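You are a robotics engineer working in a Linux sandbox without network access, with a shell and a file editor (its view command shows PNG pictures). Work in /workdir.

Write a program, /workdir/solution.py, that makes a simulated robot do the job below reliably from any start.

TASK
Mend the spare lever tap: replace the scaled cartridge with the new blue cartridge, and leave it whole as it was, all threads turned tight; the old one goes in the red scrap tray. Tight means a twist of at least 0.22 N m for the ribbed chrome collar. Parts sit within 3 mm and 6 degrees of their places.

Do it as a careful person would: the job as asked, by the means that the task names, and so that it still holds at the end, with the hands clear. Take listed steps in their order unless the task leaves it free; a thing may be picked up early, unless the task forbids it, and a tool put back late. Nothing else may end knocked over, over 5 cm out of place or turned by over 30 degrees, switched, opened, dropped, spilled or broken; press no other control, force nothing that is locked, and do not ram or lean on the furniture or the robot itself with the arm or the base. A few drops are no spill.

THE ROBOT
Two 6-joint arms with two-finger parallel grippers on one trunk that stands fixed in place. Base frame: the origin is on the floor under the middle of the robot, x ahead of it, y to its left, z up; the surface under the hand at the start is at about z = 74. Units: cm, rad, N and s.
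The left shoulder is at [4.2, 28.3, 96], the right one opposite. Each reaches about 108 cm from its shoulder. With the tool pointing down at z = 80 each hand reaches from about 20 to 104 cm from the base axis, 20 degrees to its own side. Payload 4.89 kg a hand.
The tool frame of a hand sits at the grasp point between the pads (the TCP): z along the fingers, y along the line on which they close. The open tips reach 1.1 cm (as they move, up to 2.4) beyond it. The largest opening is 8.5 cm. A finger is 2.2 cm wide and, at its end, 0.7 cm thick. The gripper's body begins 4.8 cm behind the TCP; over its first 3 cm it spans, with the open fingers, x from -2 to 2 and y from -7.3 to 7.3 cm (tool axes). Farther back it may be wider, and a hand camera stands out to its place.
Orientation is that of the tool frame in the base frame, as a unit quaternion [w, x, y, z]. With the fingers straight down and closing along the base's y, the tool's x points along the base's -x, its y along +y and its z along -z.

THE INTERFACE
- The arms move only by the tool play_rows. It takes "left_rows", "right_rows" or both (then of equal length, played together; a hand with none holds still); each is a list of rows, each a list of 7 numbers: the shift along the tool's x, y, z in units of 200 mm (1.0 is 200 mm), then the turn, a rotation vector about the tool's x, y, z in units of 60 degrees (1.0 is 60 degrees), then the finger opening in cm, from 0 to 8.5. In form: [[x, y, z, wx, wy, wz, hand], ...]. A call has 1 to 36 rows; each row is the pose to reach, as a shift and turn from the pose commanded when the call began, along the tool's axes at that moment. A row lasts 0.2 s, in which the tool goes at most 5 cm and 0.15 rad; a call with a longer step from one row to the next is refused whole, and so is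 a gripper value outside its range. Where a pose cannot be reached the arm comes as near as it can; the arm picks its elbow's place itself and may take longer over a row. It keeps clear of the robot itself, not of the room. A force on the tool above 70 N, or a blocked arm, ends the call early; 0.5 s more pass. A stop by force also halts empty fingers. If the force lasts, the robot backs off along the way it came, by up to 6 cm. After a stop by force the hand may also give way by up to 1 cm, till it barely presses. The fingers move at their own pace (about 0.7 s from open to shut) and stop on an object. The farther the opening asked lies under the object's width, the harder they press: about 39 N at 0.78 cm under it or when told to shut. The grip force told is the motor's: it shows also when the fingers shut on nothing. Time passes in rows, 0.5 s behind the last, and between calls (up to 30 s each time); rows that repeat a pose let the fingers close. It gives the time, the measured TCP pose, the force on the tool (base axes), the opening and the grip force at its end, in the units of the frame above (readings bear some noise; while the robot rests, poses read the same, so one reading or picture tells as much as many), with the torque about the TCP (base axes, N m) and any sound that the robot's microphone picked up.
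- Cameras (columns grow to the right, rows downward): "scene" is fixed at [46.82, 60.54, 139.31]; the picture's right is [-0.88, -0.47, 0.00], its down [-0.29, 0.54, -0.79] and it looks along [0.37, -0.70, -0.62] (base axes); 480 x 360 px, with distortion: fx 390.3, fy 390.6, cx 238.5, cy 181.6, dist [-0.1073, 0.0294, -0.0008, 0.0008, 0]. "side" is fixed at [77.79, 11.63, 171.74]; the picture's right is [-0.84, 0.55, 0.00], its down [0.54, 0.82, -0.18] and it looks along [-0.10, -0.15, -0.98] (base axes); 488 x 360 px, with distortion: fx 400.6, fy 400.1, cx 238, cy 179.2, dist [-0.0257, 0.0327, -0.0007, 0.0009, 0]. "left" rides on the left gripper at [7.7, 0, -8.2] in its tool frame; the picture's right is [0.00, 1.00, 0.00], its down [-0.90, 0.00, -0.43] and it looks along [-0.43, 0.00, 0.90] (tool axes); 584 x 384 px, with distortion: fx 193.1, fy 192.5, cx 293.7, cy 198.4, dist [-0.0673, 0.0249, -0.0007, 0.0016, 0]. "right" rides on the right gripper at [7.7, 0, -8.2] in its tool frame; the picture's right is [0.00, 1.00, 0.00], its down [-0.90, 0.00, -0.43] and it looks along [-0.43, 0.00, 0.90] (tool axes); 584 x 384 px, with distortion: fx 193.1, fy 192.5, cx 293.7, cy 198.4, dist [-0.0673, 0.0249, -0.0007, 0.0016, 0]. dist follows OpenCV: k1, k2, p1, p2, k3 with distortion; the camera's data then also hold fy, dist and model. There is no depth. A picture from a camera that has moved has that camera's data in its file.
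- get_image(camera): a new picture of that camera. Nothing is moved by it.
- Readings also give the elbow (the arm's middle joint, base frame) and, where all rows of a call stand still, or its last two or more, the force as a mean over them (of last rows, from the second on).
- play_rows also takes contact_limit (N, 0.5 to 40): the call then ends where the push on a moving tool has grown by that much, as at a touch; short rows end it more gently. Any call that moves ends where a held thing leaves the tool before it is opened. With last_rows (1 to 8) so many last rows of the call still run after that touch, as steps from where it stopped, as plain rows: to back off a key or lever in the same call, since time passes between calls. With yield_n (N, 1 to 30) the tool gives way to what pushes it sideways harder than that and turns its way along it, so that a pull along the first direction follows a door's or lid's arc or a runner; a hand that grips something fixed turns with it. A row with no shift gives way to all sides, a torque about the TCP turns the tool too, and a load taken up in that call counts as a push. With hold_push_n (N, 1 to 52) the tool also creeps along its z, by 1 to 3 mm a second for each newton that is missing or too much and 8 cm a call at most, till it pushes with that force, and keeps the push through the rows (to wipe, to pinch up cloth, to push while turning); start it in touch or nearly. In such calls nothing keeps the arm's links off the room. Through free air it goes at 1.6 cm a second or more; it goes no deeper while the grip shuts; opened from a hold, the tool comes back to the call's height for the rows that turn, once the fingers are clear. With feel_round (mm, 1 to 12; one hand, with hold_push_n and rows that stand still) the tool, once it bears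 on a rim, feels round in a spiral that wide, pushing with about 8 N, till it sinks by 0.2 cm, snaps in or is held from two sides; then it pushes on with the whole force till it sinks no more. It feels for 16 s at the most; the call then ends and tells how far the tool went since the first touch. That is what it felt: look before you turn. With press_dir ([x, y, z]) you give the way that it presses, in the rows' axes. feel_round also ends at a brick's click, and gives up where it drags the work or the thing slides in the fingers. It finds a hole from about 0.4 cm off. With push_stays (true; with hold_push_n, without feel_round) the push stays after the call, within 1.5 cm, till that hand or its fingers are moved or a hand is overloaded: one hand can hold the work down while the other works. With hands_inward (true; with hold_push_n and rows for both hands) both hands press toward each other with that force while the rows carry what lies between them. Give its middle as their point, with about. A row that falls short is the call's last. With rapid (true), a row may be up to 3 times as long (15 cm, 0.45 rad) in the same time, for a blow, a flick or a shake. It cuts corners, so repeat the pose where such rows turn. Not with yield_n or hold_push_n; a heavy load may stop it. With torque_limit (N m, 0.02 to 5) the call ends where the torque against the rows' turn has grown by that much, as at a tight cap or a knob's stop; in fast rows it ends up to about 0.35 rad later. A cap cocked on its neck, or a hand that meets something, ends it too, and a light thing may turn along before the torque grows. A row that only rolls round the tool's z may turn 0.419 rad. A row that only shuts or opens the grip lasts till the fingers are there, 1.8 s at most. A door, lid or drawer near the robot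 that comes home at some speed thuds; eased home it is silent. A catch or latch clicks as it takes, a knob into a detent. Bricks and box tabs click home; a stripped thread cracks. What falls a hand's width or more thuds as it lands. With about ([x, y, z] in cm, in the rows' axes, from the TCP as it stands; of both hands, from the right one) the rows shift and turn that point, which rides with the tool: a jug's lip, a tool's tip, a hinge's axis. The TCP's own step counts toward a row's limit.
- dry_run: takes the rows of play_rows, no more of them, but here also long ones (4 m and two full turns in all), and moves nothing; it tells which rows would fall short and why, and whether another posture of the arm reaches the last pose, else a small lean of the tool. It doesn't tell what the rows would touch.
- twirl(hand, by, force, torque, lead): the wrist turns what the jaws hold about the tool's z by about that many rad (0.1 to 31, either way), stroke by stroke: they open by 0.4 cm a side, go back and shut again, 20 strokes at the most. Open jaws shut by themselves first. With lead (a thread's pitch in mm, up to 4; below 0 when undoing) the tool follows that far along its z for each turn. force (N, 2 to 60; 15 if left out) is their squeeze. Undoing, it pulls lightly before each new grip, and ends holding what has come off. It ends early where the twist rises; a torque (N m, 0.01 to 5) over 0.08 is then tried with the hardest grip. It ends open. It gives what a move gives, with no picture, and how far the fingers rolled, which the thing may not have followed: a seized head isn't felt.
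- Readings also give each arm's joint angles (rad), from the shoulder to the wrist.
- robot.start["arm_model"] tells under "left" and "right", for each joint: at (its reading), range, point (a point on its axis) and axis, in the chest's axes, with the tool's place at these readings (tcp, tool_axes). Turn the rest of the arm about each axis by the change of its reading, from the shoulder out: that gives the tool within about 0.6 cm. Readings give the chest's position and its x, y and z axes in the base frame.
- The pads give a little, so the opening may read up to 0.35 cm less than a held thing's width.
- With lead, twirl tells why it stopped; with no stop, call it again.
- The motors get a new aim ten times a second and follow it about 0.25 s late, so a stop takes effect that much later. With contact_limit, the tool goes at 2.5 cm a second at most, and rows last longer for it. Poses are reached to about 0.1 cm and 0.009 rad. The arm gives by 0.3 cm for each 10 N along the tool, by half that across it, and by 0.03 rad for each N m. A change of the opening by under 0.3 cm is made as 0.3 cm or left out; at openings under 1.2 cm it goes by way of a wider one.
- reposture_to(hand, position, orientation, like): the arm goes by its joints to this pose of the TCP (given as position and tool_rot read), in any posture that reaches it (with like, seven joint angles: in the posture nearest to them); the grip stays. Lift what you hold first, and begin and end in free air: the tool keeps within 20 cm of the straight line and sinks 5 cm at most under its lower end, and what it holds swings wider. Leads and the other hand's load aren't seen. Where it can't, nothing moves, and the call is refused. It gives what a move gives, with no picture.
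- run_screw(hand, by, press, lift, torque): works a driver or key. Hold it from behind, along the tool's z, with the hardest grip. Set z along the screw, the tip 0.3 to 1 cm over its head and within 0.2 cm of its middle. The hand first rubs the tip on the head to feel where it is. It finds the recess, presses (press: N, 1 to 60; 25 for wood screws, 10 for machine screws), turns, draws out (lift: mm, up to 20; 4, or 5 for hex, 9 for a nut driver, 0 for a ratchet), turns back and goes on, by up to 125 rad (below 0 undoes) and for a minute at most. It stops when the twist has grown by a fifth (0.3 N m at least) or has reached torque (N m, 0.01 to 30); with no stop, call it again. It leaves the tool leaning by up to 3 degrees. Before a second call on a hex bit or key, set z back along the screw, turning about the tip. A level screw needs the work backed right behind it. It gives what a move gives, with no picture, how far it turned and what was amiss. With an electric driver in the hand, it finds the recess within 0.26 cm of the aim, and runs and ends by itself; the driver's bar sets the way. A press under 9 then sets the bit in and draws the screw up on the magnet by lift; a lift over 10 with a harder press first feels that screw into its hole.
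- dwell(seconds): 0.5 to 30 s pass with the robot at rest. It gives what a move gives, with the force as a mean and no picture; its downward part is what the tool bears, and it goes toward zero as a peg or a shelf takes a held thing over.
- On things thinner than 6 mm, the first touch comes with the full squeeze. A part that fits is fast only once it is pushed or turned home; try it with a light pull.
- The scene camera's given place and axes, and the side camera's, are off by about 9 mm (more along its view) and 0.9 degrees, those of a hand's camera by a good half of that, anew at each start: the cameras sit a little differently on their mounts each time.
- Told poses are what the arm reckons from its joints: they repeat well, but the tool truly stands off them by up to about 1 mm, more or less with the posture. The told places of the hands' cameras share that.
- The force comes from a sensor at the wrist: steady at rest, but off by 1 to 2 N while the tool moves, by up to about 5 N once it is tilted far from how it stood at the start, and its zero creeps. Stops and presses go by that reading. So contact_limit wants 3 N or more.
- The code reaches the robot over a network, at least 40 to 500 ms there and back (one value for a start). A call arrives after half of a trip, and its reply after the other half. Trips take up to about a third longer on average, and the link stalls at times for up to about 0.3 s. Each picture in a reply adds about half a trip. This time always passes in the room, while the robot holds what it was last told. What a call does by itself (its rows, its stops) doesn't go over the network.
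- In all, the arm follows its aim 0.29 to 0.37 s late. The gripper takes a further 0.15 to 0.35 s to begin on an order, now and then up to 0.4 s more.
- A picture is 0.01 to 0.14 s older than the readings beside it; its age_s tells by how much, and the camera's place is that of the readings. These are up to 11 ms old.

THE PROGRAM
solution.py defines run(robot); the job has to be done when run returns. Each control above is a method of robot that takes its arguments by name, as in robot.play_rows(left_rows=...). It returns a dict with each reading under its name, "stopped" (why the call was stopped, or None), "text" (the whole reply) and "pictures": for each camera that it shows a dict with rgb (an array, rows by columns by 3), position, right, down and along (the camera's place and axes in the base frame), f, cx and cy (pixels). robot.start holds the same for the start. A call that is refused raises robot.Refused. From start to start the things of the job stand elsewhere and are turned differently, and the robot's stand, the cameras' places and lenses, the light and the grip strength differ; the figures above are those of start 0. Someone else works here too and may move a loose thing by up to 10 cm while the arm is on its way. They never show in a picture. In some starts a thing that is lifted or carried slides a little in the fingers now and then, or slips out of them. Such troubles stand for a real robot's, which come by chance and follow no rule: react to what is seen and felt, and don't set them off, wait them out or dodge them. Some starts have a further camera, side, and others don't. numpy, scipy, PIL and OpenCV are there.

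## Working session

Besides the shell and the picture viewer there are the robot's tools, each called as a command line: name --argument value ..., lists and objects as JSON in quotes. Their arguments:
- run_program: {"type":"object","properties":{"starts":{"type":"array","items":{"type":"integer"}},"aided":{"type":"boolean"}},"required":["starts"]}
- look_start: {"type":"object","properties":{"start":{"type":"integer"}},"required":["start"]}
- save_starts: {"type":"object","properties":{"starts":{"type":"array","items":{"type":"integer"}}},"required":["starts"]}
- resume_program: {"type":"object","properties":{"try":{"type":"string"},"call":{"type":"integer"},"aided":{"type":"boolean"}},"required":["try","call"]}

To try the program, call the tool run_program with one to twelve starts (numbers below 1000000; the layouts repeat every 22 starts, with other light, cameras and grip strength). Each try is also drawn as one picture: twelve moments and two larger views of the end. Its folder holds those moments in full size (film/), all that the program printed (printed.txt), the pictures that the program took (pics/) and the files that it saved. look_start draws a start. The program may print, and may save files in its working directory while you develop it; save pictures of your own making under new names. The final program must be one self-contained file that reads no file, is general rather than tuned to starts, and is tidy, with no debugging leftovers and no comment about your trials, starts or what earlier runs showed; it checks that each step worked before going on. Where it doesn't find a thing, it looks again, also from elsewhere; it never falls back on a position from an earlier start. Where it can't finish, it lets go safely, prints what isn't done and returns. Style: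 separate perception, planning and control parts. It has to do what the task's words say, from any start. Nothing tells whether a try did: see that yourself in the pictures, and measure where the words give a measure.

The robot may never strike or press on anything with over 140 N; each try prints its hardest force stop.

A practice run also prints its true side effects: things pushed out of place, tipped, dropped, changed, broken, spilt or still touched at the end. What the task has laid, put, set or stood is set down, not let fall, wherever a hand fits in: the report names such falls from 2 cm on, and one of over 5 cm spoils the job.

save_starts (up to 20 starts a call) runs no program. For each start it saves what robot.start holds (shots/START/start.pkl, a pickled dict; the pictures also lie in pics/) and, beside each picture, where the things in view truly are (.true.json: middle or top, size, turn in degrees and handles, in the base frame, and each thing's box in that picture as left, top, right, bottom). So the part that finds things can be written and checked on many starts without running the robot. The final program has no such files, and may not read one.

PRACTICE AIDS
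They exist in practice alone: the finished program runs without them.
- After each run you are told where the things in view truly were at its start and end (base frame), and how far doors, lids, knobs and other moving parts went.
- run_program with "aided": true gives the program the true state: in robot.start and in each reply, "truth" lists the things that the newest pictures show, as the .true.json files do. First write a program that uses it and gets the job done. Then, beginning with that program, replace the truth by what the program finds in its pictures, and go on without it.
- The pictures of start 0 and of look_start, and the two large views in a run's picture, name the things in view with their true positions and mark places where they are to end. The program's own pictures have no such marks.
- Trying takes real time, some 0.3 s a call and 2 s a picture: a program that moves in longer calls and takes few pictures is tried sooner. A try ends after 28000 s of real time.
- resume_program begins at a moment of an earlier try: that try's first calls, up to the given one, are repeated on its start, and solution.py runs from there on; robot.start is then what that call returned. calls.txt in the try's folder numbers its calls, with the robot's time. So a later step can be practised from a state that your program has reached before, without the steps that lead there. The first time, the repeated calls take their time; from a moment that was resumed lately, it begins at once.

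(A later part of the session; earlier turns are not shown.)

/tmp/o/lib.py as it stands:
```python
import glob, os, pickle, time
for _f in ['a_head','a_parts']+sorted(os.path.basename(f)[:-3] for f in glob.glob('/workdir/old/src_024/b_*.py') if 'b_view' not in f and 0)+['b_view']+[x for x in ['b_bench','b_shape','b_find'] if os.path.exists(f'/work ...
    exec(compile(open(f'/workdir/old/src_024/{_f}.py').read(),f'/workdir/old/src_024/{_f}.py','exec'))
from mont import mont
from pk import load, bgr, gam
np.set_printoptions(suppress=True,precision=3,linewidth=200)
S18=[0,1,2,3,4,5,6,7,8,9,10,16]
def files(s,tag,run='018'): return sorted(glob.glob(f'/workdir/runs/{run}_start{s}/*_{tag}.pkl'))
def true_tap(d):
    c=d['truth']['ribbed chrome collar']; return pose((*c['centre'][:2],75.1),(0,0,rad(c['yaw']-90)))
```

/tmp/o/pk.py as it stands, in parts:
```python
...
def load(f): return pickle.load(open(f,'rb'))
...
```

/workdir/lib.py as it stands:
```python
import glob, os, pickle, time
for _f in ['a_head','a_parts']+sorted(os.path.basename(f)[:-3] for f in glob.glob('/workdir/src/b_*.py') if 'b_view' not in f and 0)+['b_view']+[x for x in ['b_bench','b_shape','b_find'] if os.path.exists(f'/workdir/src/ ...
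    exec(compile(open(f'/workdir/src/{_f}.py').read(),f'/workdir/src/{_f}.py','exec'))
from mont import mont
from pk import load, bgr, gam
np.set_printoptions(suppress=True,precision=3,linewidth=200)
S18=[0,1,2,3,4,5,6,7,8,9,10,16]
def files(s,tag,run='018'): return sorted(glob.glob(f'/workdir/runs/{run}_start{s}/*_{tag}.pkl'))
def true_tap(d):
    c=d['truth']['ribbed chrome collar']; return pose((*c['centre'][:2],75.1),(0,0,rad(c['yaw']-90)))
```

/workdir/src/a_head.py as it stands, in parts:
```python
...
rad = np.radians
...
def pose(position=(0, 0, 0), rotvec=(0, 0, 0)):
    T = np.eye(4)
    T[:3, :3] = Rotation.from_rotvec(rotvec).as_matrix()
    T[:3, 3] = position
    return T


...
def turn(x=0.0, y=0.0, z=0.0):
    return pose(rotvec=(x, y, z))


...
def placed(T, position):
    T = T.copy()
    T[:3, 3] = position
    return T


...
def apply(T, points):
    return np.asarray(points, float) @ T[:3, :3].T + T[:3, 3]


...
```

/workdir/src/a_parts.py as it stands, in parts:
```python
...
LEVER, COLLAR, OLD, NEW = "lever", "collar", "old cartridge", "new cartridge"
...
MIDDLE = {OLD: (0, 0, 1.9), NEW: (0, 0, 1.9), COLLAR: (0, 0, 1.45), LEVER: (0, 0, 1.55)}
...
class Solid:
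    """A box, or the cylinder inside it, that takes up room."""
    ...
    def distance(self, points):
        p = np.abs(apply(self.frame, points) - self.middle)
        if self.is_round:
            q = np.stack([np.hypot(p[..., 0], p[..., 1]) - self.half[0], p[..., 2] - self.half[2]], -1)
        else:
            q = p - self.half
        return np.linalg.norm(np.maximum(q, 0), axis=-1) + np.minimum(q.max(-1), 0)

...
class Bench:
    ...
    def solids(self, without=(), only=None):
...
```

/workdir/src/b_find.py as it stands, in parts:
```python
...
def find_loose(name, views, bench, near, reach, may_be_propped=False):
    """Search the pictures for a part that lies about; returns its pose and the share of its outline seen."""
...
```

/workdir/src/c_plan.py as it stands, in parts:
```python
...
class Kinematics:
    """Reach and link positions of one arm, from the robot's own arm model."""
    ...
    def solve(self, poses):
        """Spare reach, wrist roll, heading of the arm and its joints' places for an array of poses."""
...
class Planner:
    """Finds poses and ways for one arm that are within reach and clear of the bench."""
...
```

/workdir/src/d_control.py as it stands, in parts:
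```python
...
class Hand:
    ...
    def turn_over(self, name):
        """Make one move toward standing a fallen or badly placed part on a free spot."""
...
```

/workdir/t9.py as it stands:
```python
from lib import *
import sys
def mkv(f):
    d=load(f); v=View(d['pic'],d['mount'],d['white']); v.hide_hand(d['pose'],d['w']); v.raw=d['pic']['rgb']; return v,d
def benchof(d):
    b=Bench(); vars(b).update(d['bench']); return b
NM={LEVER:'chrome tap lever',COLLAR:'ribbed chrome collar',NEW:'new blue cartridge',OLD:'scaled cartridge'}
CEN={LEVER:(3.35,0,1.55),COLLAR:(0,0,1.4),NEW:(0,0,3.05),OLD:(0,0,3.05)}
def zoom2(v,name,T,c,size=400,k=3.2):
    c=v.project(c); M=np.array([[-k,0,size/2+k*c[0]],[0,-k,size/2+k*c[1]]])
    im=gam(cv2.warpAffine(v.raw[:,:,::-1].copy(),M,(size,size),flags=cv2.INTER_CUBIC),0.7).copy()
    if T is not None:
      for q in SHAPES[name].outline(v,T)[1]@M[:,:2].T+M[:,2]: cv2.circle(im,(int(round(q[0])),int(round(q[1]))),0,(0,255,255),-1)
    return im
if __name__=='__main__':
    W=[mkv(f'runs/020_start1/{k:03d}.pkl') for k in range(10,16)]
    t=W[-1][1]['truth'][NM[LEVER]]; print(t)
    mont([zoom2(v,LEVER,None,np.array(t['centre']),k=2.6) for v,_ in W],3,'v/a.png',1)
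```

View /workdir/v/a.png

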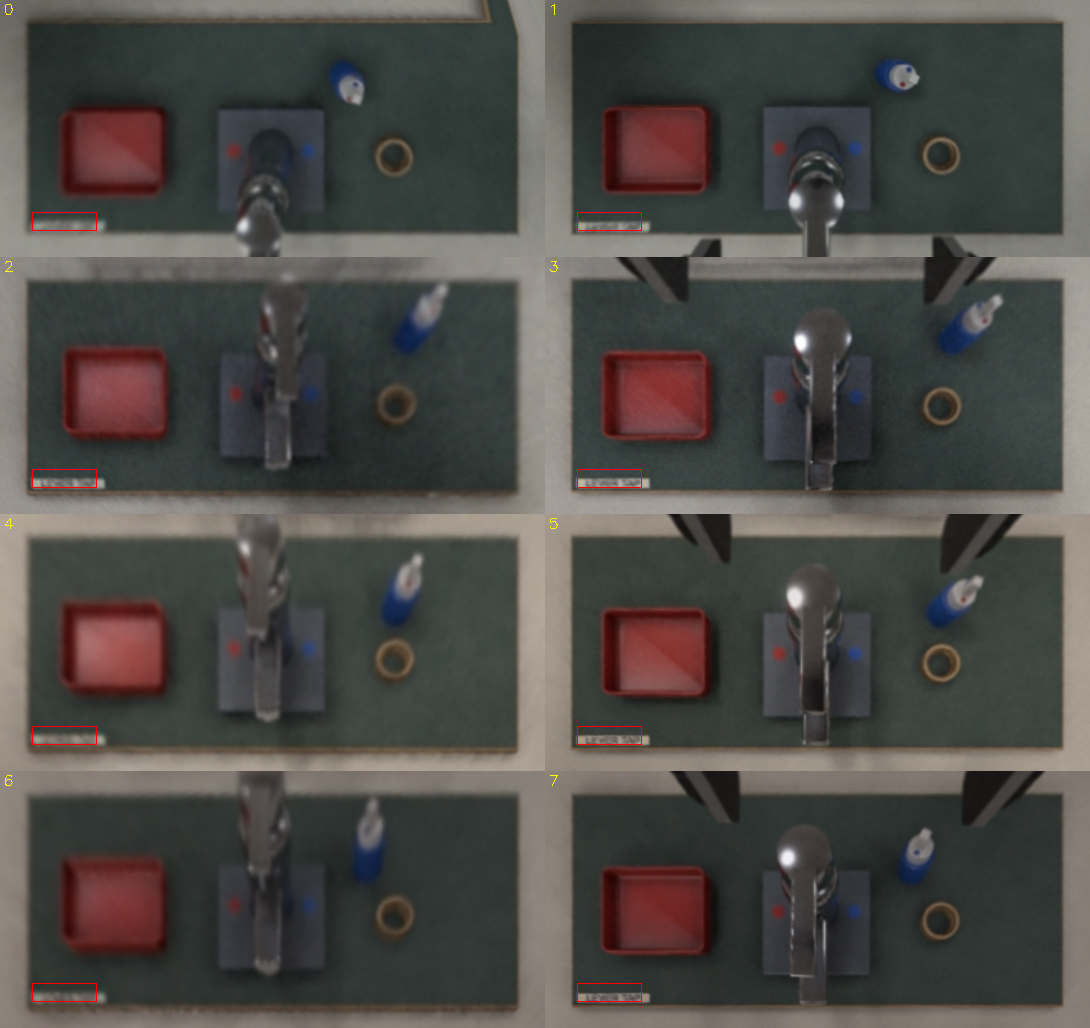

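```bash
cd /workdir && cat > t25.py <<'E'
from t9 import *
import re,pickle
st=pickle.load(open('shots/16/start.pkl','rb'))
d=load('runs/030_start126/017.pkl'); b=benchof(d); k=Kinematics(st,'left')
T0=b.parts.pop(LEVER)
P=Planner(k,b)
W=[mkv(f'runs/030_start126/{n:03d}.pkl')[0] for n in (15,16,17,12,13)]
T,s=find_loose(LEVER,W,b,apply(T0,MIDDLE[LEVER]),6,True); print(T[:3,3],s)
b.parts[LEVER]=T
mv=P.turn_over(LEVER); tool=mv[0]; print(tool)
true=Solid(pose((53.45,7.2,74),(0,0,rad(2)))@turn(y=rad(-25)),(-0.4,-21,0),(0,21,29.3))
L=b.solids(only=('leaflet',))[0]
for p in ([83.69,-15.05,84.12],[83.94,-14.8,84.88],[84,-14.7,81.3]):
    s=k.solve(placed(tool,p)); e=s['elbow'][0]; h=s['heading'][0]; ac=np.array([-np.sin(h),np.cos(h),0])
    print('elbow',e,'end',s['end'][0])
    for f in (0,0.5,1,1.3):
        q=e+f*k.offset*ac; sh=k.shoulder+f*k.offset*ac
        print(f,q,'true %.1f model %.1f'%(true.distance(q),L.distance(q)),[round(float(true.distance(q+t*(sh-q))),1) for t in (0.1,0.2,0.3)],[round(float(L.distance(q+t*(sh-q))),1) for t in (0.1,0.2,0.3)])
    print('fore',[round(float(true.distance(e+t*(s['end'][0]-e))),1) for t in (0.1,0.25,0.5)],[round(float(L.distance(e+t*(s['end'][0]-e))),1) for t in (0.1,0.25,0.5)])
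E
OMP_NUM_THREADS=1 python t25.py; python - <<'E'
import json,glob
for s in range(22):
    for f in glob.glob(f'/workdir/shots/{s}/pics/*.true.json'):
        j=json.load(open(f)); j=j if isinstance(j,list) else j.get('things')
        t=[t for t in j if 'leaflet' in t['name']]
        if t: print(s,t[0]['centre'],t[0]['size'],t[0]['yaw']); break
E
```

```text
[ 83.696 -18.048  77.423] 0.38836652668057925
[[  0.106  -0.992  -0.074  83.687]
 [ -0.812  -0.044  -0.582 -17.291]
 [  0.574   0.122  -0.81   77.625]
 [  0.      0.      0.      1.   ]]
elbow [ 44.301  28.155 108.185] end [ 80.733  14.995 102.155]
0 [ 44.301  28.155 108.185] true 8.6 model 6.7 [6.7, 7.1, 9.5] [5.9, 7.1, 10.0]
0.5 [ 42.025  21.854 108.185] true 7.8 model 6.6 [6.8, 7.8, 10.4] [6.9, 8.7, 11.7]
1 [ 39.749  15.554 108.185] true 7.7 model 7.3 [7.9, 9.8, 12.7] [8.2, 10.6, 13.8]
1.3 [ 38.383  11.773 108.185] true 8.0 model 7.9 [8.9, 11.1, 14.1] [9.2, 11.9, 15.1]
fore [10.3, 14.3, 21.8] [7.7, 11.6, 19.2]
elbow [ 44.34   28.295 108.22 ] end [ 80.922  15.229 102.94 ]
0 [ 44.34   28.295 108.22 ] true 8.7 model 6.7 [6.7, 7.1, 9.5] [6.0, 7.2, 10.1]
0.5 [ 42.087  21.987 108.22 ] true 7.8 model 6.7 [6.8, 7.8, 10.3] [6.9, 8.7, 11.6]
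1 [ 39.834  15.678 108.22 ] true 7.7 model 7.3 [7.9, 9.8, 12.6] [8.2, 10.6, 13.8]
1.3 [ 38.481  11.893 108.22 ] true 8.0 model 7.9 [8.8, 11.0, 14.0] [9.2, 11.8, 15.0]
fore [10.4, 14.5, 22.1] [7.9, 11.7, 19.5]
elbow [ 44.711  28.219 106.889] end [80.961 15.323 99.369]
0 [ 44.711  28.219 106.889] true 7.7 model 5.5 [5.6, 6.2, 8.9] [4.7, 6.3, 9.5]
0.5 [ 42.466  21.907 106.889] true 6.6 model 5.3 [5.6, 6.9, 9.7] [5.7, 7.9, 11.1]
1 [ 40.221  15.595 106.889] true 6.4 model 5.9 [6.7, 8.9, 12.1] [7.1, 9.9, 13.3]
1.3 [ 38.874  11.809 106.889] true 6.6 model 6.5 [7.7, 10.3, 13.5] [8.1, 11.1, 14.6]
fore [9.7, 14.0, 21.3] [7.0, 11.2, 18.6]
16 [43.8, 7.2, 87.3] [42.0, 19.3, 26.5] 92.0
```

```bash
cd /workdir; ls; wc -l src/[a-e]_*.py; cat mk.sh; cat ed.py
```

```text
__pycache__
devlib.py
dims.py
ed.py
ex1.py
ex2.py
ex3.py
ex4.py
ex5.py
ex6.py
ex7.py
ex8.py
ex9.py
gold.py
gold18.pkl
gold19.pkl
hyp.pkl
lg.sh
lib.py
lint.py
log.txt
mc.py
mk.sh
mkp.sh
mkres.py
mont.py
o0.txt
o1.txt
old
pics
pk.py
runs
shots
shp.py
solution.py
src
start0
t1.py
t10.py
t11.py
t12.py
t13.py
t14.py
t15.py
t16.py
t17.py
t18.py
t19.py
t2.py
t20.py
t21.py
t22.py
t23.py
t24.py
t25.py
t3.py
t4.py
t5.py
t6.py
t7.py
t8.py
t9.py
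tfind.py
v
   124 src/a_head.py
   150 src/a_parts.py
   216 src/b_bench.py
   302 src/b_find.py
   249 src/b_shape.py
   104 src/b_view.py
   441 src/c_plan.py
   433 src/d_control.py
   440 src/e_job.py
  2459 total
#!/bin/bash
# mk.sh [debug]
cd /workdir/src; python - "$@" <<'P'
import sys
parts=['a_head','a_parts','b_view','b_bench','b_shape','b_find','c_plan','d_control','e_job']+sys.argv[1:]
open('../solution.py','w').write('\n\n\n'.join(open(p+'.py').read().strip('\n') for p in parts)+'\n')
P
cd ..; python -m py_compile solution.py && wc -l solution.py; python lint.py "$@"
def sub(f,a,b):
    f='/workdir/src/'+f+'.py'; s=open(f).read(); assert s.count(a)==1,(f,s.count(a),a); open(f,'w').write(s.replace(a,b))
def between(f,a,b,new):
    f='/workdir/src/'+f+'.py'; s=open(f).read(); assert s.count(a)==1,(f,a); i=s.index(a); j=s.index(b,i) if b else len(s); open(f,'w').write(s[:i]+new+s[j:])
```

```bash
cd /workdir; cat src/a_head.py src/a_parts.py src/b_view.py
```

```text
"""Replace the cartridge of the spare lever tap.

Units are cm, rad, N and N m. Poses are 4 x 4 matrices. The frames of the tap and
of its parts have z up the tap's axis, x toward the spout and y toward the blue dot.
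"""
import functools
import itertools
from collections import namedtuple

import cv2
import numpy as np
from scipy import ndimage
from scipy.optimize import least_squares
from scipy.sparse import csr_matrix
from scipy.sparse.csgraph import dijkstra
from scipy.spatial.transform import Rotation

rad = np.radians
UP = np.array([0.0, 0.0, 1.0])


class Trouble(Exception):
    """A step did not work."""


class Dropped(Trouble):
    """A part has left the jaws."""


# ============================================================================
# Geometry
# ============================================================================

def pose(position=(0, 0, 0), rotvec=(0, 0, 0)):
    T = np.eye(4)
    T[:3, :3] = Rotation.from_rotvec(rotvec).as_matrix()
    T[:3, 3] = position
    return T


def shift(x=0.0, y=0.0, z=0.0):
    T = np.eye(4)
    T[:3, 3] = x, y, z
    return T


def turn(x=0.0, y=0.0, z=0.0):
    return pose(rotvec=(x, y, z))


def motion_matrices(motions):
    """Poses from many rows of a shift and a rotation vector."""
    motions, steps = np.asarray(motions, float), np.tile(np.eye(4), (len(motions), 1, 1))
    steps[:, :3, :3], steps[:, :3, 3] = Rotation.from_rotvec(motions[:, 3:]).as_matrix(), motions[:, :3]
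    return steps


def raised(T, height):
    return shift(z=height) @ T


def placed(T, position):
    T = T.copy()
    T[:3, 3] = position
    return T


def inverse(T):
    return np.linalg.inv(T)


def apply(T, points):
    return np.asarray(points, float) @ T[:3, :3].T + T[:3, 3]


def unit(v):
    return v / np.linalg.norm(v, axis=-1, keepdims=True)


def wrap(angle):
    return (angle + np.pi) % (2 * np.pi) - np.pi


def rotvec_of(T):
    return Rotation.from_matrix(T[:3, :3]).as_rotvec()


def tilt_of(T):
    """Angle between a frame's z and the vertical."""
    return float(np.arccos(np.clip(T[2, 2], -1, 1)))


def lean_of(axis):
    """Rotation vector that takes the vertical to `axis` by the shortest way."""
    normal = np.cross(UP, axis)
    size = np.linalg.norm(normal)
    return normal / size * np.arctan2(size, axis[2]) if size > 1e-9 else np.array([np.pi * (axis[2] < 0), 0, 0])


def yaw_of(T):
    """Heading of a frame's x once the frame is stood upright."""
    x = Rotation.from_rotvec(-lean_of(T[:3, 2])).apply(T[:3, 0])
    return float(np.arctan2(x[1], x[0]))


def gap(A, B):
    """Distance and angle between two poses."""
    D = inverse(A) @ B
    return float(np.linalg.norm(D[:3, 3])), float(np.linalg.norm(rotvec_of(D)))


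FLIP = turn(x=np.pi)


def tool_pose(position, yaw, lean=(0, 0, 0)):
    """Fingers down with the hand's camera toward `yaw`, then leaned by a rotation vector."""
    return pose(position, lean) @ turn(z=yaw) @ FLIP


def finger_reach(opening):
    """How far the finger tips stand beyond the TCP."""
    return 1.1 + np.sqrt(5.715 ** 2 - (opening / 2 - 0.55) ** 2) - np.sqrt(5.715 ** 2 - 3.7 ** 2)


# ============================================================================
# The things of the job
# ============================================================================

LEVER, COLLAR, OLD, NEW = "lever", "collar", "old cartridge", "new cartridge"

TABLE_Z = 74.0
BOARD_Z = TABLE_Z + 1.1
BOARD_HALF = (13.45, 30.95)
TRAY_HALF, TRAY_RIM, TRAY_FLOOR = (5.0, 6.0), 2.2, 0.4
RING = 2.4, 0.0, 1.1

# The leaflet's stand, with room for its play, in the frame of the board's middle.
LEAFLET_FOOT = pose((-15.5, 0, -1.1), (0, rad(-25), 0))
LEAFLET = (-1.5, -25.0, 0.0), (0.0, 25.0, 30.5)

# In the tap's frame, whose origin is on the board's face.
PLATE = (-5.0, -6.5, 0.0), (7.7, 6.5, 1.45)
SPOUT = (0.0, -1.2, 3.6), (11.0, 1.2, 6.5)
BODY = [(2.35, 0.0, 7.55), (2.1, 7.55, 8.5)]
BORE_TOP = 8.5
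PLATE_DOTS = np.array([(0, -4.49, 1.48), (0, 4.49, 1.48)])
DOT_RADIUS = 0.85
SEAT = {OLD: 6.3, NEW: 6.3, COLLAR: 7.6, LEVER: 11.05}
SHORT_OF_SEAT = {OLD: 2.0, NEW: 2.0, COLLAR: 1.1, LEVER: 0.7}
THREAD_PITCH, THREAD_TURNS = 0.15, 3.0

# In the parts' own frames, whose origins are in the middle of their undersides.
CARTRIDGE = [(1.75, 0.0, 3.43), (1.3, 3.43, 4.6), (0.55, 4.6, 6.42)]
SECTIONS = {OLD: CARTRIDGE, NEW: CARTRIDGE, COLLAR: [(2.47, 0.0, 2.85)], LEVER: [(2.08, 0.0, 2.9)]}
WIDTH = {OLD: 3.5, NEW: 3.5, COLLAR: 4.94, LEVER: 4.15}
HANDLE = (0.0, -0.88, 2.1), (8.8, 0.88, 3.1)
NECK_DOTS = np.array([(0, -0.84, 4.61), (0, 0.84, 4.61)])
MIDDLE = {OLD: (0, 0, 1.9), NEW: (0, 0, 1.9), COLLAR: (0, 0, 1.45), LEVER: (0, 0, 1.55)}

# The ways in which each part can lie on a flat face, the upright one first.
ON_SIDE = pose((0, 0, 1.75), (0, np.pi / 2, 0))
RESTS = {
    OLD: [np.eye(4), ON_SIDE], NEW: [np.eye(4), ON_SIDE],
    COLLAR: [np.eye(4), raised(ON_SIDE, 0.72), pose((0, 0, 2.85), (np.pi, 0, 0))],
    LEVER: [np.eye(4), *(pose((0, 0, 2.05), (0, rad(7), 0)) @ turn(x=side * np.pi / 2) for side in (-1, 1)),
            pose((0, 0, 3.1), (np.pi, 0, 0))]}

# Tints against the white table top: the logarithms of red over green and of blue over green.
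BOARD_TINT, PLATE_TINT = (-0.163, 0.015), (-0.08, 0.137)


class Solid:
    """A box, or the cylinder inside it, that takes up room."""

    def __init__(self, T, low, high, is_round=False):
        self.pose, self.frame = T, inverse(T)
        self.middle = (np.array(low, float) + high) / 2
        self.half = (np.array(high, float) - low) / 2
        self.is_round = is_round

    def distance(self, points):
        p = np.abs(apply(self.frame, points) - self.middle)
        if self.is_round:
            q = np.stack([np.hypot(p[..., 0], p[..., 1]) - self.half[0], p[..., 2] - self.half[2]], -1)
        else:
            q = p - self.half
        return np.linalg.norm(np.maximum(q, 0), axis=-1) + np.minimum(q.max(-1), 0)

    def corners(self, margin=0.0):
        angles = np.linspace(0, 2 * np.pi, 16, endpoint=False)
        around = np.column_stack([np.cos(angles), np.sin(angles)])
        around = around if self.is_round else around / np.abs(around).max(1, keepdims=True)
        points = np.array([(x, y, z) for x, y in around for z in (-1, 1)])
        return apply(self.pose, self.middle + points * (self.half + margin))


def drum(T, radius, low, high):
    return Solid(T, (-radius, -radius, low), (radius, radius, high), True)


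def part_solids(name, T):
    return [drum(T, *section) for section in SECTIONS[name]] + [Solid(T, *HANDLE)] * (name == LEVER)


def within(T, points, low, high):
    """Whether points lie over a rectangle in a frame's x-y plane."""
    local = apply(inverse(T), points)[..., :2]
    return np.all((local > low[:2]) & (local < high[:2]), -1)


class Bench:
    """What is known of the bench: the poses of the board, the tap, the tray, the ring and the parts."""

    def __init__(self):
        self.board = self.tap = self.tray = self.ring = None
        self.parts, self.leaflet = {}, LEAFLET_FOOT

    def put(self, name, T):
        """Note where a part has been found. If the leaflet was thought to be there, it stands farther back."""
        self.parts[name] = T
        corners = np.vstack([solid.corners() for solid in part_solids(name, T)])
        x, y, _ = apply(inverse(self.board @ self.leaflet), corners).T
        if np.abs(y).min() < 18 and -4.5 < x.min() < 0:
            self.leaflet = self.leaflet @ shift(x.min())

    def seat(self, name):
        return self.tap @ shift(z=SEAT[name])

    def move_tap(self, tap):
        """Note a new pose of the tap, which the parts on it follow."""
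        for name in filter(self.is_on_tap, list(self.parts)):
            self.parts[name] = tap @ inverse(self.tap) @ self.parts[name]
        self.tap = tap

    def is_on_tap(self, name):
        """Whether a part sits straight on the tap, at its seat or a little short of it."""
        if name not in self.parts:
            return False
        off = inverse(self.seat(name)) @ self.parts[name]
        return np.hypot(*off[:2, 3]) < 0.5 and -0.6 < off[2, 3] < SHORT_OF_SEAT[name] and tilt_of(off) < 0.15

    def solids(self, without=(), only=None):
        groups = {"floor": [Solid(shift(z=TABLE_Z), (-200, -200, -50), (200, 200, 0))]}
        if self.board is not None:
            groups["floor"].append(Solid(self.board, (*np.negative(BOARD_HALF), -2), (*BOARD_HALF, 0)))
            groups["leaflet"] = [Solid(self.board @ self.leaflet, *LEAFLET)]
        if self.tap is not None:
            groups["plate"] = [Solid(self.tap, *PLATE)]
            groups["tap"] = [Solid(self.tap, *SPOUT), *(drum(self.tap, *section) for section in BODY)]
        if self.tray is not None:
            x, y = TRAY_HALF
            groups["floor"].append(Solid(self.tray, (-x, -y, 0), (x, y, TRAY_FLOOR)))
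            groups["tray"] = [Solid(self.tray @ turn(z=quarter * np.pi / 2), (a - 0.3, -b, 0), (a, b, TRAY_RIM))
                              for quarter, (a, b) in enumerate(((x, y), (y, x)) * 2)]
        if self.ring is not None:
            groups["ring"] = [drum(self.ring, *RING)]
        groups.update({name: part_solids(name, T) for name, T in self.parts.items()})
        return [solid for name in only or groups if name not in without for solid in groups[name]]

    def on_board(self, points, margin=0.0):
        half = np.subtract(BOARD_HALF, margin)
        return within(self.board, points, -half, half)

    def in_tray(self, points, margin=0.0):
        half = np.subtract(TRAY_HALF, margin)
        return within(self.tray, points, -half, half)

    def floor(self, points):
        """Height of the table, the board, the tray's floor or the tap's plate under the points."""
        height = np.where(self.on_board(points), BOARD_Z, TABLE_Z)
        height = np.where(self.in_tray(points), self.tray[2, 3] + TRAY_FLOOR, height)
        return np.where(within(self.tap, points, *PLATE), self.tap[2, 3] + PLATE[1][2], height)


# ============================================================================
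# Perception
# ============================================================================

class View:
    """One picture with the place and the lens of its camera.

    Colours are kept as logarithms: lightness, red against green and blue against green.
    `before` may hold an earlier view from the same place.
    """

    def __init__(self, picture, mount=np.eye(4), white=(0.0, 0.0)):
        axes = np.column_stack([picture["right"], picture["down"], picture["along"]])
        self.told = pose(picture["position"], Rotation.from_matrix(axes).as_rotvec())
        self.camera = self.told @ mount
        self.focal = np.array([picture["f"], picture.get("fy", picture["f"])])
        self.centre = np.array([picture["cx"], picture["cy"]])
        self.dist = np.array(picture.get("dist", np.zeros(5)), float)
        self.rgb = cv2.GaussianBlur(np.asarray(picture["rgb"], np.float32), (0, 0), 0.6) + 12
        red, green, blue = np.log(self.rgb).transpose(2, 0, 1)
        self.colour = np.dstack([(red + green + blue) / 3, red - green - white[0], blue - green - white[1]])
        self.colour = self.colour.astype(np.float32)
        self.size = np.array(self.rgb.shape[1::-1])
        self.hidden = np.zeros(self.rgb.shape[:2], np.float32)
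        self.tool = self.before = None

    @property
    def eye(self):
        return self.camera[:3, 3]

    def project(self, points, camera=None):
        """Pixels of points in the base frame; far outside the picture for those that it cannot show."""
        camera = self.camera if camera is None else camera
        local = (np.asarray(points, float) - camera[:3, 3]) @ camera[:3, :3]
        depth = np.maximum(local[..., 2], 1e-3)
        x, y = local[..., 0] / depth, local[..., 1] / depth
        k1, k2, p1, p2, k3 = self.dist
        widest = 1.2 * np.sum((self.size / 2 / self.focal) ** 2)
        r2 = np.minimum(x * x + y * y, widest)
        radial = 1 + r2 * (k1 + r2 * (k2 + r2 * k3))
        near = r2 < widest
        u = x * radial + near * (2 * p1 * x * y + p2 * (r2 + 2 * x * x))
        v = y * radial + near * (2 * p2 * x * y + p1 * (r2 + 2 * y * y))
        return np.stack([u, v], -1) * self.focal + self.centre

    def rays(self, pixels):
        """Unit directions in the base frame along which the pixels look."""
        pixels = np.asarray(pixels, float)
        matrix = np.array([[self.focal[0], 0, self.centre[0]], [0, self.focal[1], self.centre[1]], [0, 0, 1]])
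        flat = cv2.undistortPoints(pixels.reshape(-1, 1, 2), matrix, self.dist).reshape(-1, 2)
        local = np.column_stack([flat, np.ones(len(flat))])
        return unit(local @ self.camera[:3, :3].T).reshape(*pixels.shape[:-1], 3)

    def at_height(self, pixels, z):
        rays = self.rays(pixels)
        return self.eye + rays * ((z - self.eye[2]) / np.minimum(rays[..., 2], -1e-3))[..., None]

    def cover(self, corners):
        """Mask of the pixels that a convex thing with these corners covers."""
        pairs = np.array(list(itertools.combinations(corners[::max(1, len(corners) // 32)], 2)))
        points = (pairs[:, :1] + np.linspace(0, 1, 7)[:, None] * (pairs[:, 1:] - pairs[:, :1])).reshape(-1, 3)
        points = points[(points - self.eye) @ self.camera[:3, 2] > 0.5]
        mask = np.zeros(self.hidden.shape, np.uint8)
        if len(points):
            cv2.fillConvexPoly(mask, cv2.convexHull(np.round(self.project(points)).astype(np.int32)), 1)
        return mask > 0

    def hide_hand(self, tool, opening):
        self.tool = tool
        half, tip = opening / 2, finger_reach(opening)
        pad = [(1.15, half, tip), (1.15, half + 0.8, tip), (1.15, half, tip - 3.8), (1.15, half + 1.3, tip - 2.4)]
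        link = [(1.4, half, tip - 3.8), (1.4, half + 1.5, tip - 3.1), (2.0, half - 0.1, tip - 4.8),
                (1.4, half + 3.0, tip - 4.2), (2.0, 0.6, -7.5), (1.5, 6.8, -7.5)]
        for corners, side in itertools.product((pad, link), (-1, 1)):
            self.hidden[self.cover(apply(tool, [(s * x, side * y, z) for x, y, z in corners for s in (-1, 1)]))] = 1
        self.hidden[self.cover(apply(tool, list(itertools.product((-2, 2), (-4, 4), (-4.8, -9)))))] = 1

    def shows(self, pixels):
        """Whether the pixels lie in the picture and clear of the fingers."""
        inside = np.all((pixels > 2) & (pixels < self.size - 3), -1)
        return inside & (sample(self.hidden, pixels) < 0.5)


def hide_solids(view, solids):
    for solid in solids:
        view.hidden[view.cover(solid.corners())] = 1


def sample(image, pixels):
    """Values of an image between its pixels."""
    pixels = np.asarray(pixels)
    flat = np.clip(pixels.reshape(-1, 2), -10, 5000).astype(np.float32)
    grid = np.resize(flat, (max(1, -(-len(flat) // 512)), 512, 2)) if len(flat) else np.zeros((1, 512, 2), np.float32)
    values = cv2.remap(image, grid, None, cv2.INTER_LINEAR, borderMode=cv2.BORDER_REPLICATE)
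    return values.reshape(-1, *image.shape[2:])[:len(flat)].reshape(*pixels.shape[:-1], *image.shape[2:])


def grid_on(T, low, high, step):
    """Points of a rectangle in the x-y plane of a frame, as an array of rows (x) by columns (y)."""
    x, y = (np.arange(a, b + step / 2, step) for a, b in zip(low, high))
    local = np.stack([*np.meshgrid(x, y, indexing="ij"), np.zeros((len(x), len(y)))], -1)
    return apply(T, local)
```

```bash
cd /workdir; cat src/b_find.py
```

```text
# Shares of a part's outline that the pictures must bear out.
LIKELY, SURE, CERTAIN = 0.34, 0.38, 0.52


def edge_field(view, blur):
    """For each pixel, the direction of the edges about it as a vector at twice their angle, at most 1 long."""
    light = np.log(view.rgb)
    right, down = (cv2.Sobel(light, cv2.CV_32F, *order, scale=1 / 8) for order in ((1, 0), (0, 1)))
    field = np.dstack([(right ** 2 - down ** 2).sum(2), 2 * (right * down).sum(2), (right ** 2 + down ** 2).sum(2)])
    field = cv2.GaussianBlur(field, (0, 0), 0.7)
    return cv2.GaussianBlur(field[..., :2] / (field[..., 2:] + 0.06 ** 2), (0, 0), blur)


def outline_scores(shape, view, field, T, frame, motions, solids):
    """How well a picture's edges bear out a part's outline after each of many small motions."""
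    points, _, across = open_outline(shape, view, T, solids)
    if len(points) < 20:
        return np.zeros(len(motions))
    keep = np.random.default_rng(0).permutation(len(points))[:110]
    steps, (x, y) = frame @ motion_matrices(motions) @ inverse(frame), across[keep].T
    values = sample(field, view.project(points[keep] @ steps[:, :3, :3].transpose(0, 2, 1) + steps[:, None, :3, 3]))
    return np.mean(values[..., 0] * (x * x - y * y) + values[..., 1] * 2 * x * y, 1)


def spin_by_dots(shape, views, T):
    """A cartridge's pose turned about its axis till its two dots match."""
    angles = rad(np.arange(0, 360, 3))
    patch = np.vstack([circle((0, 0, 0), 0.17)[0][::2], [(0, 0, 0)]])
    scores = np.zeros(len(angles))
    for view, (dot, feature) in itertools.product(views, zip(NECK_DOTS, (redness, blueness))):
        points = np.array([apply(turn(z=angle), dot + patch) for angle in angles])
        colour, seen = colour_map(view, apply(T, points))
        seen &= shape.in_sight(points.reshape(-1, 3), apply(inverse(T), view.eye)).reshape(seen.shape)
        scores += np.mean(seen * (feature(colour) - 0.15), 1) / len(views)
    scores = ndimage.gaussian_filter1d(scores, 1.5, mode="wrap")
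    return T @ turn(z=angles[np.argmax(scores)])


def best_motions(scores, motions, spacing, count):
    """The best scoring motions that lie at least `spacing` apart."""
    chosen = []
    for _ in range(count):
        chosen.append(motions[np.argmax(scores)])
        scores = np.where(np.abs((motions - chosen[-1]) / spacing).max(1) < 1, -np.inf, scores)
    return chosen


def find_held(name, view, tool, expected, solids):
    """Pose of a part between the jaws, which may have slid and swung there, and the share of its outline seen."""
    shape = SHAPES[name]
    steady = refine(shape, [view], expected, tool, (0.03, 0.04, 0.03, 0.004, 0.004, 0.02), solids, (1.0, 0.7, 0.7))
    motions = np.array([(x, 0, z, 0, swing, 0) for x in np.arange(-1.2, 1.21, 0.12)
                        for z in np.arange(-0.6, 2.2, 0.12) for swing in np.arange(-0.24, 0.25, 0.04)])
    scores = outline_scores(shape, view, edge_field(view, 0.8), expected, tool, motions, solids)
    trials = [np.zeros(6)] + best_motions(scores, motions, (0.25, 1, 0.25, 1, 0.06, 1), 5)
    slid = max((refine(shape, [view], moved(expected, tool, motion), tool, (0.3, 0.05, 0.3, 0.015, 0.06, 0.06), solids)
                for motion in trials), key=lambda fit: fit[1])
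    return slid if slid[1] > steady[1] + 0.04 else steady


def follow_part(name, view, bench):
    """Pose of a part that stands or lies about where it was, and the share of its outline seen."""
    shape, T, solids = SHAPES[name], bench.parts[name], bench.solids(("floor", "leaflet", name))
    pivot = placed(np.eye(4), apply(T, MIDDLE[name]))
    is_round = name != LEVER and abs(T[2, 2]) > 0.8
    lean = 0.1 if is_round and name != COLLAR else 0.015
    spots = np.arange(-1.2, 1.3, 0.15)
    motions = np.array([(x, y, 0, 0, 0, yaw) for x in spots for y in spots
                        for yaw in ((0,) if is_round else np.arange(-0.24, 0.25, 0.04))])
    scores = outline_scores(shape, view, edge_field(view, 1.0), T, pivot, motions, solids)
    fits = [refine(shape, [view], moved(T, pivot, motion), pivot, (0.3, 0.3, 0.03, lean, lean, 0.1), solids)
            for motion in [np.zeros(6)] + best_motions(scores, motions, (0.4, 0.4, 1, 1, 1, 0.1), 2)]
    T, share = max(fits, key=lambda fit: fit[1])
    return fit_spin(shape, [view], T, solids) if name in (OLD, NEW) else (T, share)


def fit_spin(shape, views, T, solids):
    """Fit a cartridge once more after turning it to match its dots."""
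    T = spin_by_dots(shape, views, T)
    return refine(shape, views, T, T, (0.2, 0.2, 0.05, 0.04, 0.04, 0.1), solids, (1.2, 0.9, 0.7))


def fit_seated(name, views, bench, T):
    """Fit the height and the turn of a part that sits on the tap's axis; returns its pose and the share seen."""
    shape, solids = SHAPES[name], bench.solids(("floor", "leaflet", name))
    lowest = max(bench.seat(name)[2, 3] - 0.16 - T[2, 3], -2.4)
    motions = np.array([(0, 0, z, 0, 0, yaw) for z in np.arange(lowest, 0.81, 0.08)
                        for yaw in (np.arange(-0.3, 0.31, 0.03) if name == LEVER else (0,))])
    scores = sum(outline_scores(shape, view, edge_field(view, 0.8), T, T, motions, solids) for view in views)
    starts = [moved(T, T, motion) for motion in best_motions(scores, motions, (1, 1, 0.25, 1, 1, 0.1), 3)]
    if name in (OLD, NEW):
        starts = [spin_by_dots(shape, views, start) for start in starts]
    return max((refine(shape, views, start, start, (0.05, 0.05, 0.15, 0.02, 0.02, 0.1), solids, (1.2, 0.9, 0.7, 0.7))
                for start in starts), key=lambda fit: fit[1])


def find_on_tap(name, views, bench):
    """Likeliest pose of a part that sits, hangs or leans on the tap's top, and the share of its outline seen."""
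    if not views:
        return None, 0.0
    solids, fields = bench.solids(("floor", "leaflet", name)), [edge_field(view, 1.2) for view in views]
    snapped = [found for rise in (0.3, 1.9, 3.5) for yaw in np.arange(24 if name == LEVER else 1) * np.pi / 12
               for found in snap_to_edges(name, views, fields, bench.seat(name) @ pose(rise * UP, yaw * UP), solids,
                                          name != LEVER)]
    fits = [refine(SHAPES[name], views, T, T, (0.3, 0.3, 0.3, 0.1, 0.1, 0.15), solids)
            for _, T in sorted(snapped, key=lambda found: -found[0])[:6]]
    lowest = bench.seat(name)[2, 3] - 0.25
    T, share = max(((T, share * (T[2, 3] > lowest)) for T, share in fits), key=lambda fit: fit[1])
    return fit_spin(SHAPES[name], views, T, solids) if name in (OLD, NEW) else (T, share)


def smooth_level(light, region):
    """Lightness that a plain region would have all over, were nothing lying on it."""
    light, region = light[::4, ::4], region[::4, ::4]
    weight = region.astype(np.float32)
    level = np.full_like(light, np.median(light[region]) if region.any() else 0)
    for tolerance in (0.35, 0.2, 0.15):
        weight = (region * np.exp(-((light - level) / tolerance) ** 2) + 1e-6).astype(np.float32)
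        level = cv2.GaussianBlur(light * weight, (0, 0), 6) / cv2.GaussianBlur(weight, (0, 0), 6)
    return level


def change_in(view):
    """For each pixel, how clearly it differs from the earlier view."""
    now, then = (cv2.GaussianBlur(v.colour[..., 0], (0, 0), 0.8) for v in (view, view.before))
    now = now - np.median(now - then)
    excess = np.maximum(now - ndimage.maximum_filter(then, 3), ndimage.minimum_filter(then, 3) - now)
    return ramp(ndimage.grey_closing(excess, 5), 0.03, 0.14)


def signs_of(name, view, bench):
    """For each pixel, how far it speaks for (1) or against (-1) a part: for its own colour, and for grey."""
    rows, columns = view.hidden.shape
    colour = cv2.GaussianBlur(view.colour, (0, 0), 0.8)
    board = view.cover(Solid(bench.board, (*np.negative(BOARD_HALF), -0.1), (*BOARD_HALF, 0)).corners())
    table = ~view.cover(Solid(bench.board, (*np.negative(BOARD_HALF), -1.1), (*BOARD_HALF, 0)).corners(0.2))
    plate = view.cover(Solid(bench.tap, *PLATE).corners(0.15))
    tray = view.cover(Solid(bench.tray, (*np.negative(TRAY_HALF), 0), (*TRAY_HALF, TRAY_RIM)).corners(0.2))
    unknown = view.hidden > 0
    unlike = {NEW: ("leaflet", "tap", "ring"), OLD: ("leaflet",)}.get(name, ("leaflet",) if view.before else ())
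    for solid in bench.solids(("floor", "plate", "tray", name, *unlike)):
        unknown |= view.cover(solid.corners(0.15))

    def off(tint):
        return ramp(np.hypot(colour[..., 1] - tint[0], colour[..., 2] - tint[1]), 0.05, 0.11)

    def stands_out(region, low, high):
        level = cv2.resize(smooth_level(colour[..., 0], region & ~unknown), (columns, rows))
        return ramp(np.abs(colour[..., 0] - level), low, high)

    grey = np.where(board, np.maximum(off(BOARD_TINT), stands_out(board & ~plate & ~tray, 0.35, 0.65)), 0.5)
    grey = np.where(table, stands_out(table, 0.12, 0.35), grey)
    grey = np.where(plate, np.minimum(off(PLATE_TINT), off(BOARD_TINT)), np.where(tray, off(BOARD_TINT), grey))
    if view.before:
        grey = np.where(table, 1, grey) * change_in(view)
    grey = grey * (1 - redness(colour)) * (1 - blueness(colour)) * (1 - tan(colour))
    own = {NEW: blueness(colour), OLD: tan(colour)}.get(name, grey)
    return [np.where(unknown, 0, 2 * sign - 1).astype(np.float32) for sign in (own, own if name == OLD else grey)]


def cover_scores(name, views, signs, poses):
    """How well the part at each of many poses covers the pixels that speak for it."""
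    shape = SHAPES[name]
    points = np.einsum("nij,kj->nki", poses[:, :3, :3], shape.patches) + poses[:, None, :3, 3]
    normals = np.einsum("nij,kj->nki", poses[:, :3, :3], shape.patch_normals)
    total = 0
    for view, (own, grey) in zip(views, signs):
        back = unit(view.eye - points)
        facing = np.maximum(np.sum(normals * back, -1), 0)
        pixels = view.project(points)
        value = sample(own, pixels)
        if name == NEW:
            value = np.where(shape.patches[:, 2] > 3.5, 0.4 * sample(grey, pixels), value)
        elif name != OLD:
            value = np.where(mirrored_rise(normals, back) < HORIZON, 0.35 * value + 0.25, value)
        total = total + 4 * np.mean(facing * value * np.all((pixels > 0) & (pixels < view.size), -1), 1)
    return total / len(views)


def likely_places(views, signs, bench, near, reach):
    """Points on the bench or the spout over which the pictures hold most signs of a part, best first."""
    flat = grid_on(shift(*near[:2]), (-reach, -reach), (reach, reach), 0.6)
    flat[..., 2] = bench.floor(flat)
    on_spout = within(bench.tap, flat, (2, -2), (12, 2))
    high, places = flat * (1, 1, 0) + (BOARD_Z + SPOUT[1][2]) * UP, []
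    for points, allowed in ((flat, bench.on_board(flat, -16)), (high, on_spout)):
        value = np.mean([sample(np.maximum(own, 0), view.project(points + 2.2 * UP))
                         for view, (own, _) in zip(views, signs)], 0)
        value = cv2.GaussianBlur(value.astype(np.float32), (0, 0), 2.5) * allowed
        peaks = (value == ndimage.maximum_filter(value, 7)) & (value > 0.12)
        places += zip(value[peaks], points[peaks])
    return [point for _, point in sorted(places, key=lambda place: -place[0])]


def rough_poses(name, views, signs, place):
    """The best covering poses of a part around a place, for each way in which it may lie."""
    rng = np.random.default_rng(1)
    found = []
    for rest in RESTS[name]:
        rest = shift(*-apply(rest, MIDDLE[name])[:2]) @ rest
        is_round = name != LEVER and abs(rest[2, 2]) > 0.9
        yaws = [0] if is_round else np.arange(20) * np.pi / 10
        backs = (0, 2.5, 5) if name == LEVER else (0,)
        starts = np.array([pose(place + (x, y, 0), (0, 0, yaw)) @ shift(-back) @ rest for yaw in yaws
                           for back in backs for x, y in itertools.product((-1, 0, 1), repeat=2)])
        scores = cover_scores(name, views, signs, starts)
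        for _ in range(1 if is_round else 4 if name == COLLAR else 2):
            T = starts[np.argmax(scores)]
            scores[np.einsum("nij,ij->n", starts[:, :3, :3], T[:3, :3]) > 2] = -np.inf
            pivot, motion = placed(np.eye(4), apply(T, MIDDLE[name])), np.zeros(6)
            for size in (1.0, 0.7, 0.5, 0.3):
                motions = motion + size * rng.normal(size=(50, 6)) * (0.7, 0.7, 0, 0, 0, 0.15)
                values = cover_scores(name, views, signs, pivot @ motion_matrices(motions) @ inverse(pivot) @ T)
                motion = motions[np.argsort(-values)[:6]].mean(0)
            found.append((values.max(), moved(T, pivot, motion)))
    return found


def snap_to_edges(name, views, fields, T, solids, may_lean=True):
    """Search near a rough pose, level and leaning, for the poses that the edges bear out best, with their scores."""
    is_round = name != LEVER and abs(T[2, 2]) > 0.9
    middle = apply(T, MIDDLE[name])
    pivot = pose(middle, (0, 0, np.arctan2(T[1, 0], T[0, 0]) if name == LEVER else np.arctan2(T[1, 2], T[0, 2])))
    leans = [(0, 0), (0, 0.35), (0, -0.35)]
    if is_round or name == LEVER:
        pitch = 0.38 if is_round else 0.2
        leans = [(0, 0)] + [(0.38 * np.cos(a), pitch * np.sin(a)) for a in np.arange(6) * np.pi / 3]
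    spots = np.arange(-1.2, 1.3, 0.3)
    motions = np.array([(x, y, z, 0, 0, yaw) for x in spots for y in spots for z in (-0.6, 0, 0.5, 1.0)
                        for yaw in ((0,) if is_round else (-0.08, 0, 0.08) if name == LEVER else (-0.2, 0, 0.2))])
    found = []
    for lean in leans if may_lean else leans[:1]:
        leaning = moved(T, pivot, (0, 0, 0, *lean, 0))
        scores = np.mean([outline_scores(SHAPES[name], view, field, leaning, pivot, motions, solids)
                          for view, field in zip(views, fields)], 0) - 0.02 * np.abs(motions[:, 2])
        found.append((scores.max() + 0.02 * (lean == (0, 0)), moved(leaning, pivot, motions[np.argmax(scores)])))
    return found


def on_its_handle(T, bench):
    """A fallen lever's pose, pitched about its hub till its handle rests on what lies under it."""
    pivot = pose(apply(T, MIDDLE[LEVER]), np.arctan2(T[1, 0], T[0, 0]) * UP)
    handle = SHAPES[LEVER].patches[SHAPES[LEVER].patches[:, 0] > 3]
    for pitch in np.arange(0.3, -0.4, -0.02):
        pitched = moved(T, pivot, (0, 0, 0, 0, pitch, 0))
        points = apply(pitched, handle)
        if np.all(points[:, 2] > bench.floor(points)):
            break
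    return pitched


def settle_on(name, views, bench, T):
    """Fits of a loose part from a rough pose, as it is and laid flat, each with the share of its outline seen."""
    shape, solids = SHAPES[name], bench.solids(("floor", "leaflet", name))
    pivot = pose(apply(T, MIDDLE[name]), np.arctan2(T[1, 0], T[0, 0]) * UP)
    fits = [refine(shape, views, T, pivot, (0.4, 0.4, 0.4 if len(views) > 1 else 0.1, 0.12, 0.12, 0.15), solids)]
    for rest in RESTS[name]:
        up = T[:3, :3] @ rest[2, :3]
        if name != LEVER and abs(rest[2, 2]) < 0.5:
            up = unit(UP - T[2, 2] * T[:3, 2] + 1e-9)
        if up[2] > 0.88:
            flat = pivot @ pose((0, 0, 0), pivot[:3, :3].T @ -lean_of(up)) @ inverse(pivot) @ T
            flat[2, 3] = bench.floor(pivot[:3, 3]) + rest[2, 3]
            roll = pitch = 0.08 if name in (OLD, NEW) and rest is RESTS[name][0] else 0.008
            if name == LEVER and rest is not RESTS[name][0]:
                flat, pitch = on_its_handle(flat, bench), 0.05
            fits.append(refine(shape, views, flat, pivot, (0.6, 0.6, 0.05, roll, pitch, 0.15), solids))
    return [fit_spin(shape, views, T, solids) for T, _ in fits] if name in (OLD, NEW) else fits


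def tumbled(name, middle, count=100):
    """Poses of a round part about a middle, with its axis spread evenly over all directions."""
    return [pose(middle, 2.4 * k * UP) @ turn(y=np.arccos(1 - (2 * k + 1) / count)) @ shift(z=-MIDDLE[name][2])
            for k in range(count)]


def find_loose(name, views, bench, near, reach, may_be_propped=False):
    """Search the pictures for a part that lies about; returns its pose and the share of its outline seen."""
    signs = [signs_of(name, view, bench) for view in views]
    fields = [edge_field(view, 1.2) for view in views]
    solids = bench.solids(("floor", "leaflet", name))

    def best_fit(snapped):
        fits = [(share + 0.2 * cover_scores(name, views, signs, T[None])[0] + 0.06 * is_flat, T, share)
                for _, start in sorted(snapped, key=lambda found: -found[0])[:8]
                for is_flat, (T, share) in enumerate(settle_on(name, views, bench, start))]
        return max(fits, key=lambda fit: fit[0], default=(-np.inf, None, 0.0))

    rough = [found for place in likely_places(views, signs, bench, near, reach)[:4]
             for found in rough_poses(name, views, signs, place)]
    rough.sort(key=lambda found: -found[0])
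    snapped = []
    for cover, start in rough[:12]:
        if cover > 0.4 * rough[0][0] - 0.05:
            level, *leaning = snap_to_edges(name, views, fields, start, solids)
            snapped += [(score + 0.1 * cover, T) for score, T in (level, max(leaning, key=lambda found: found[0]))]
    best = best_fit(snapped)
    if may_be_propped and name != LEVER and best[2] < CERTAIN:
        middle = (*near[:2], max(near[2] - 0.5, bench.floor(near) + 2))
        snapped = [snap_to_edges(name, views, fields, T, solids, False)[0] for T in tumbled(name, middle)]
        best = max(best, best_fit(snapped), key=lambda fit: fit[0])
    return best[1:]
```

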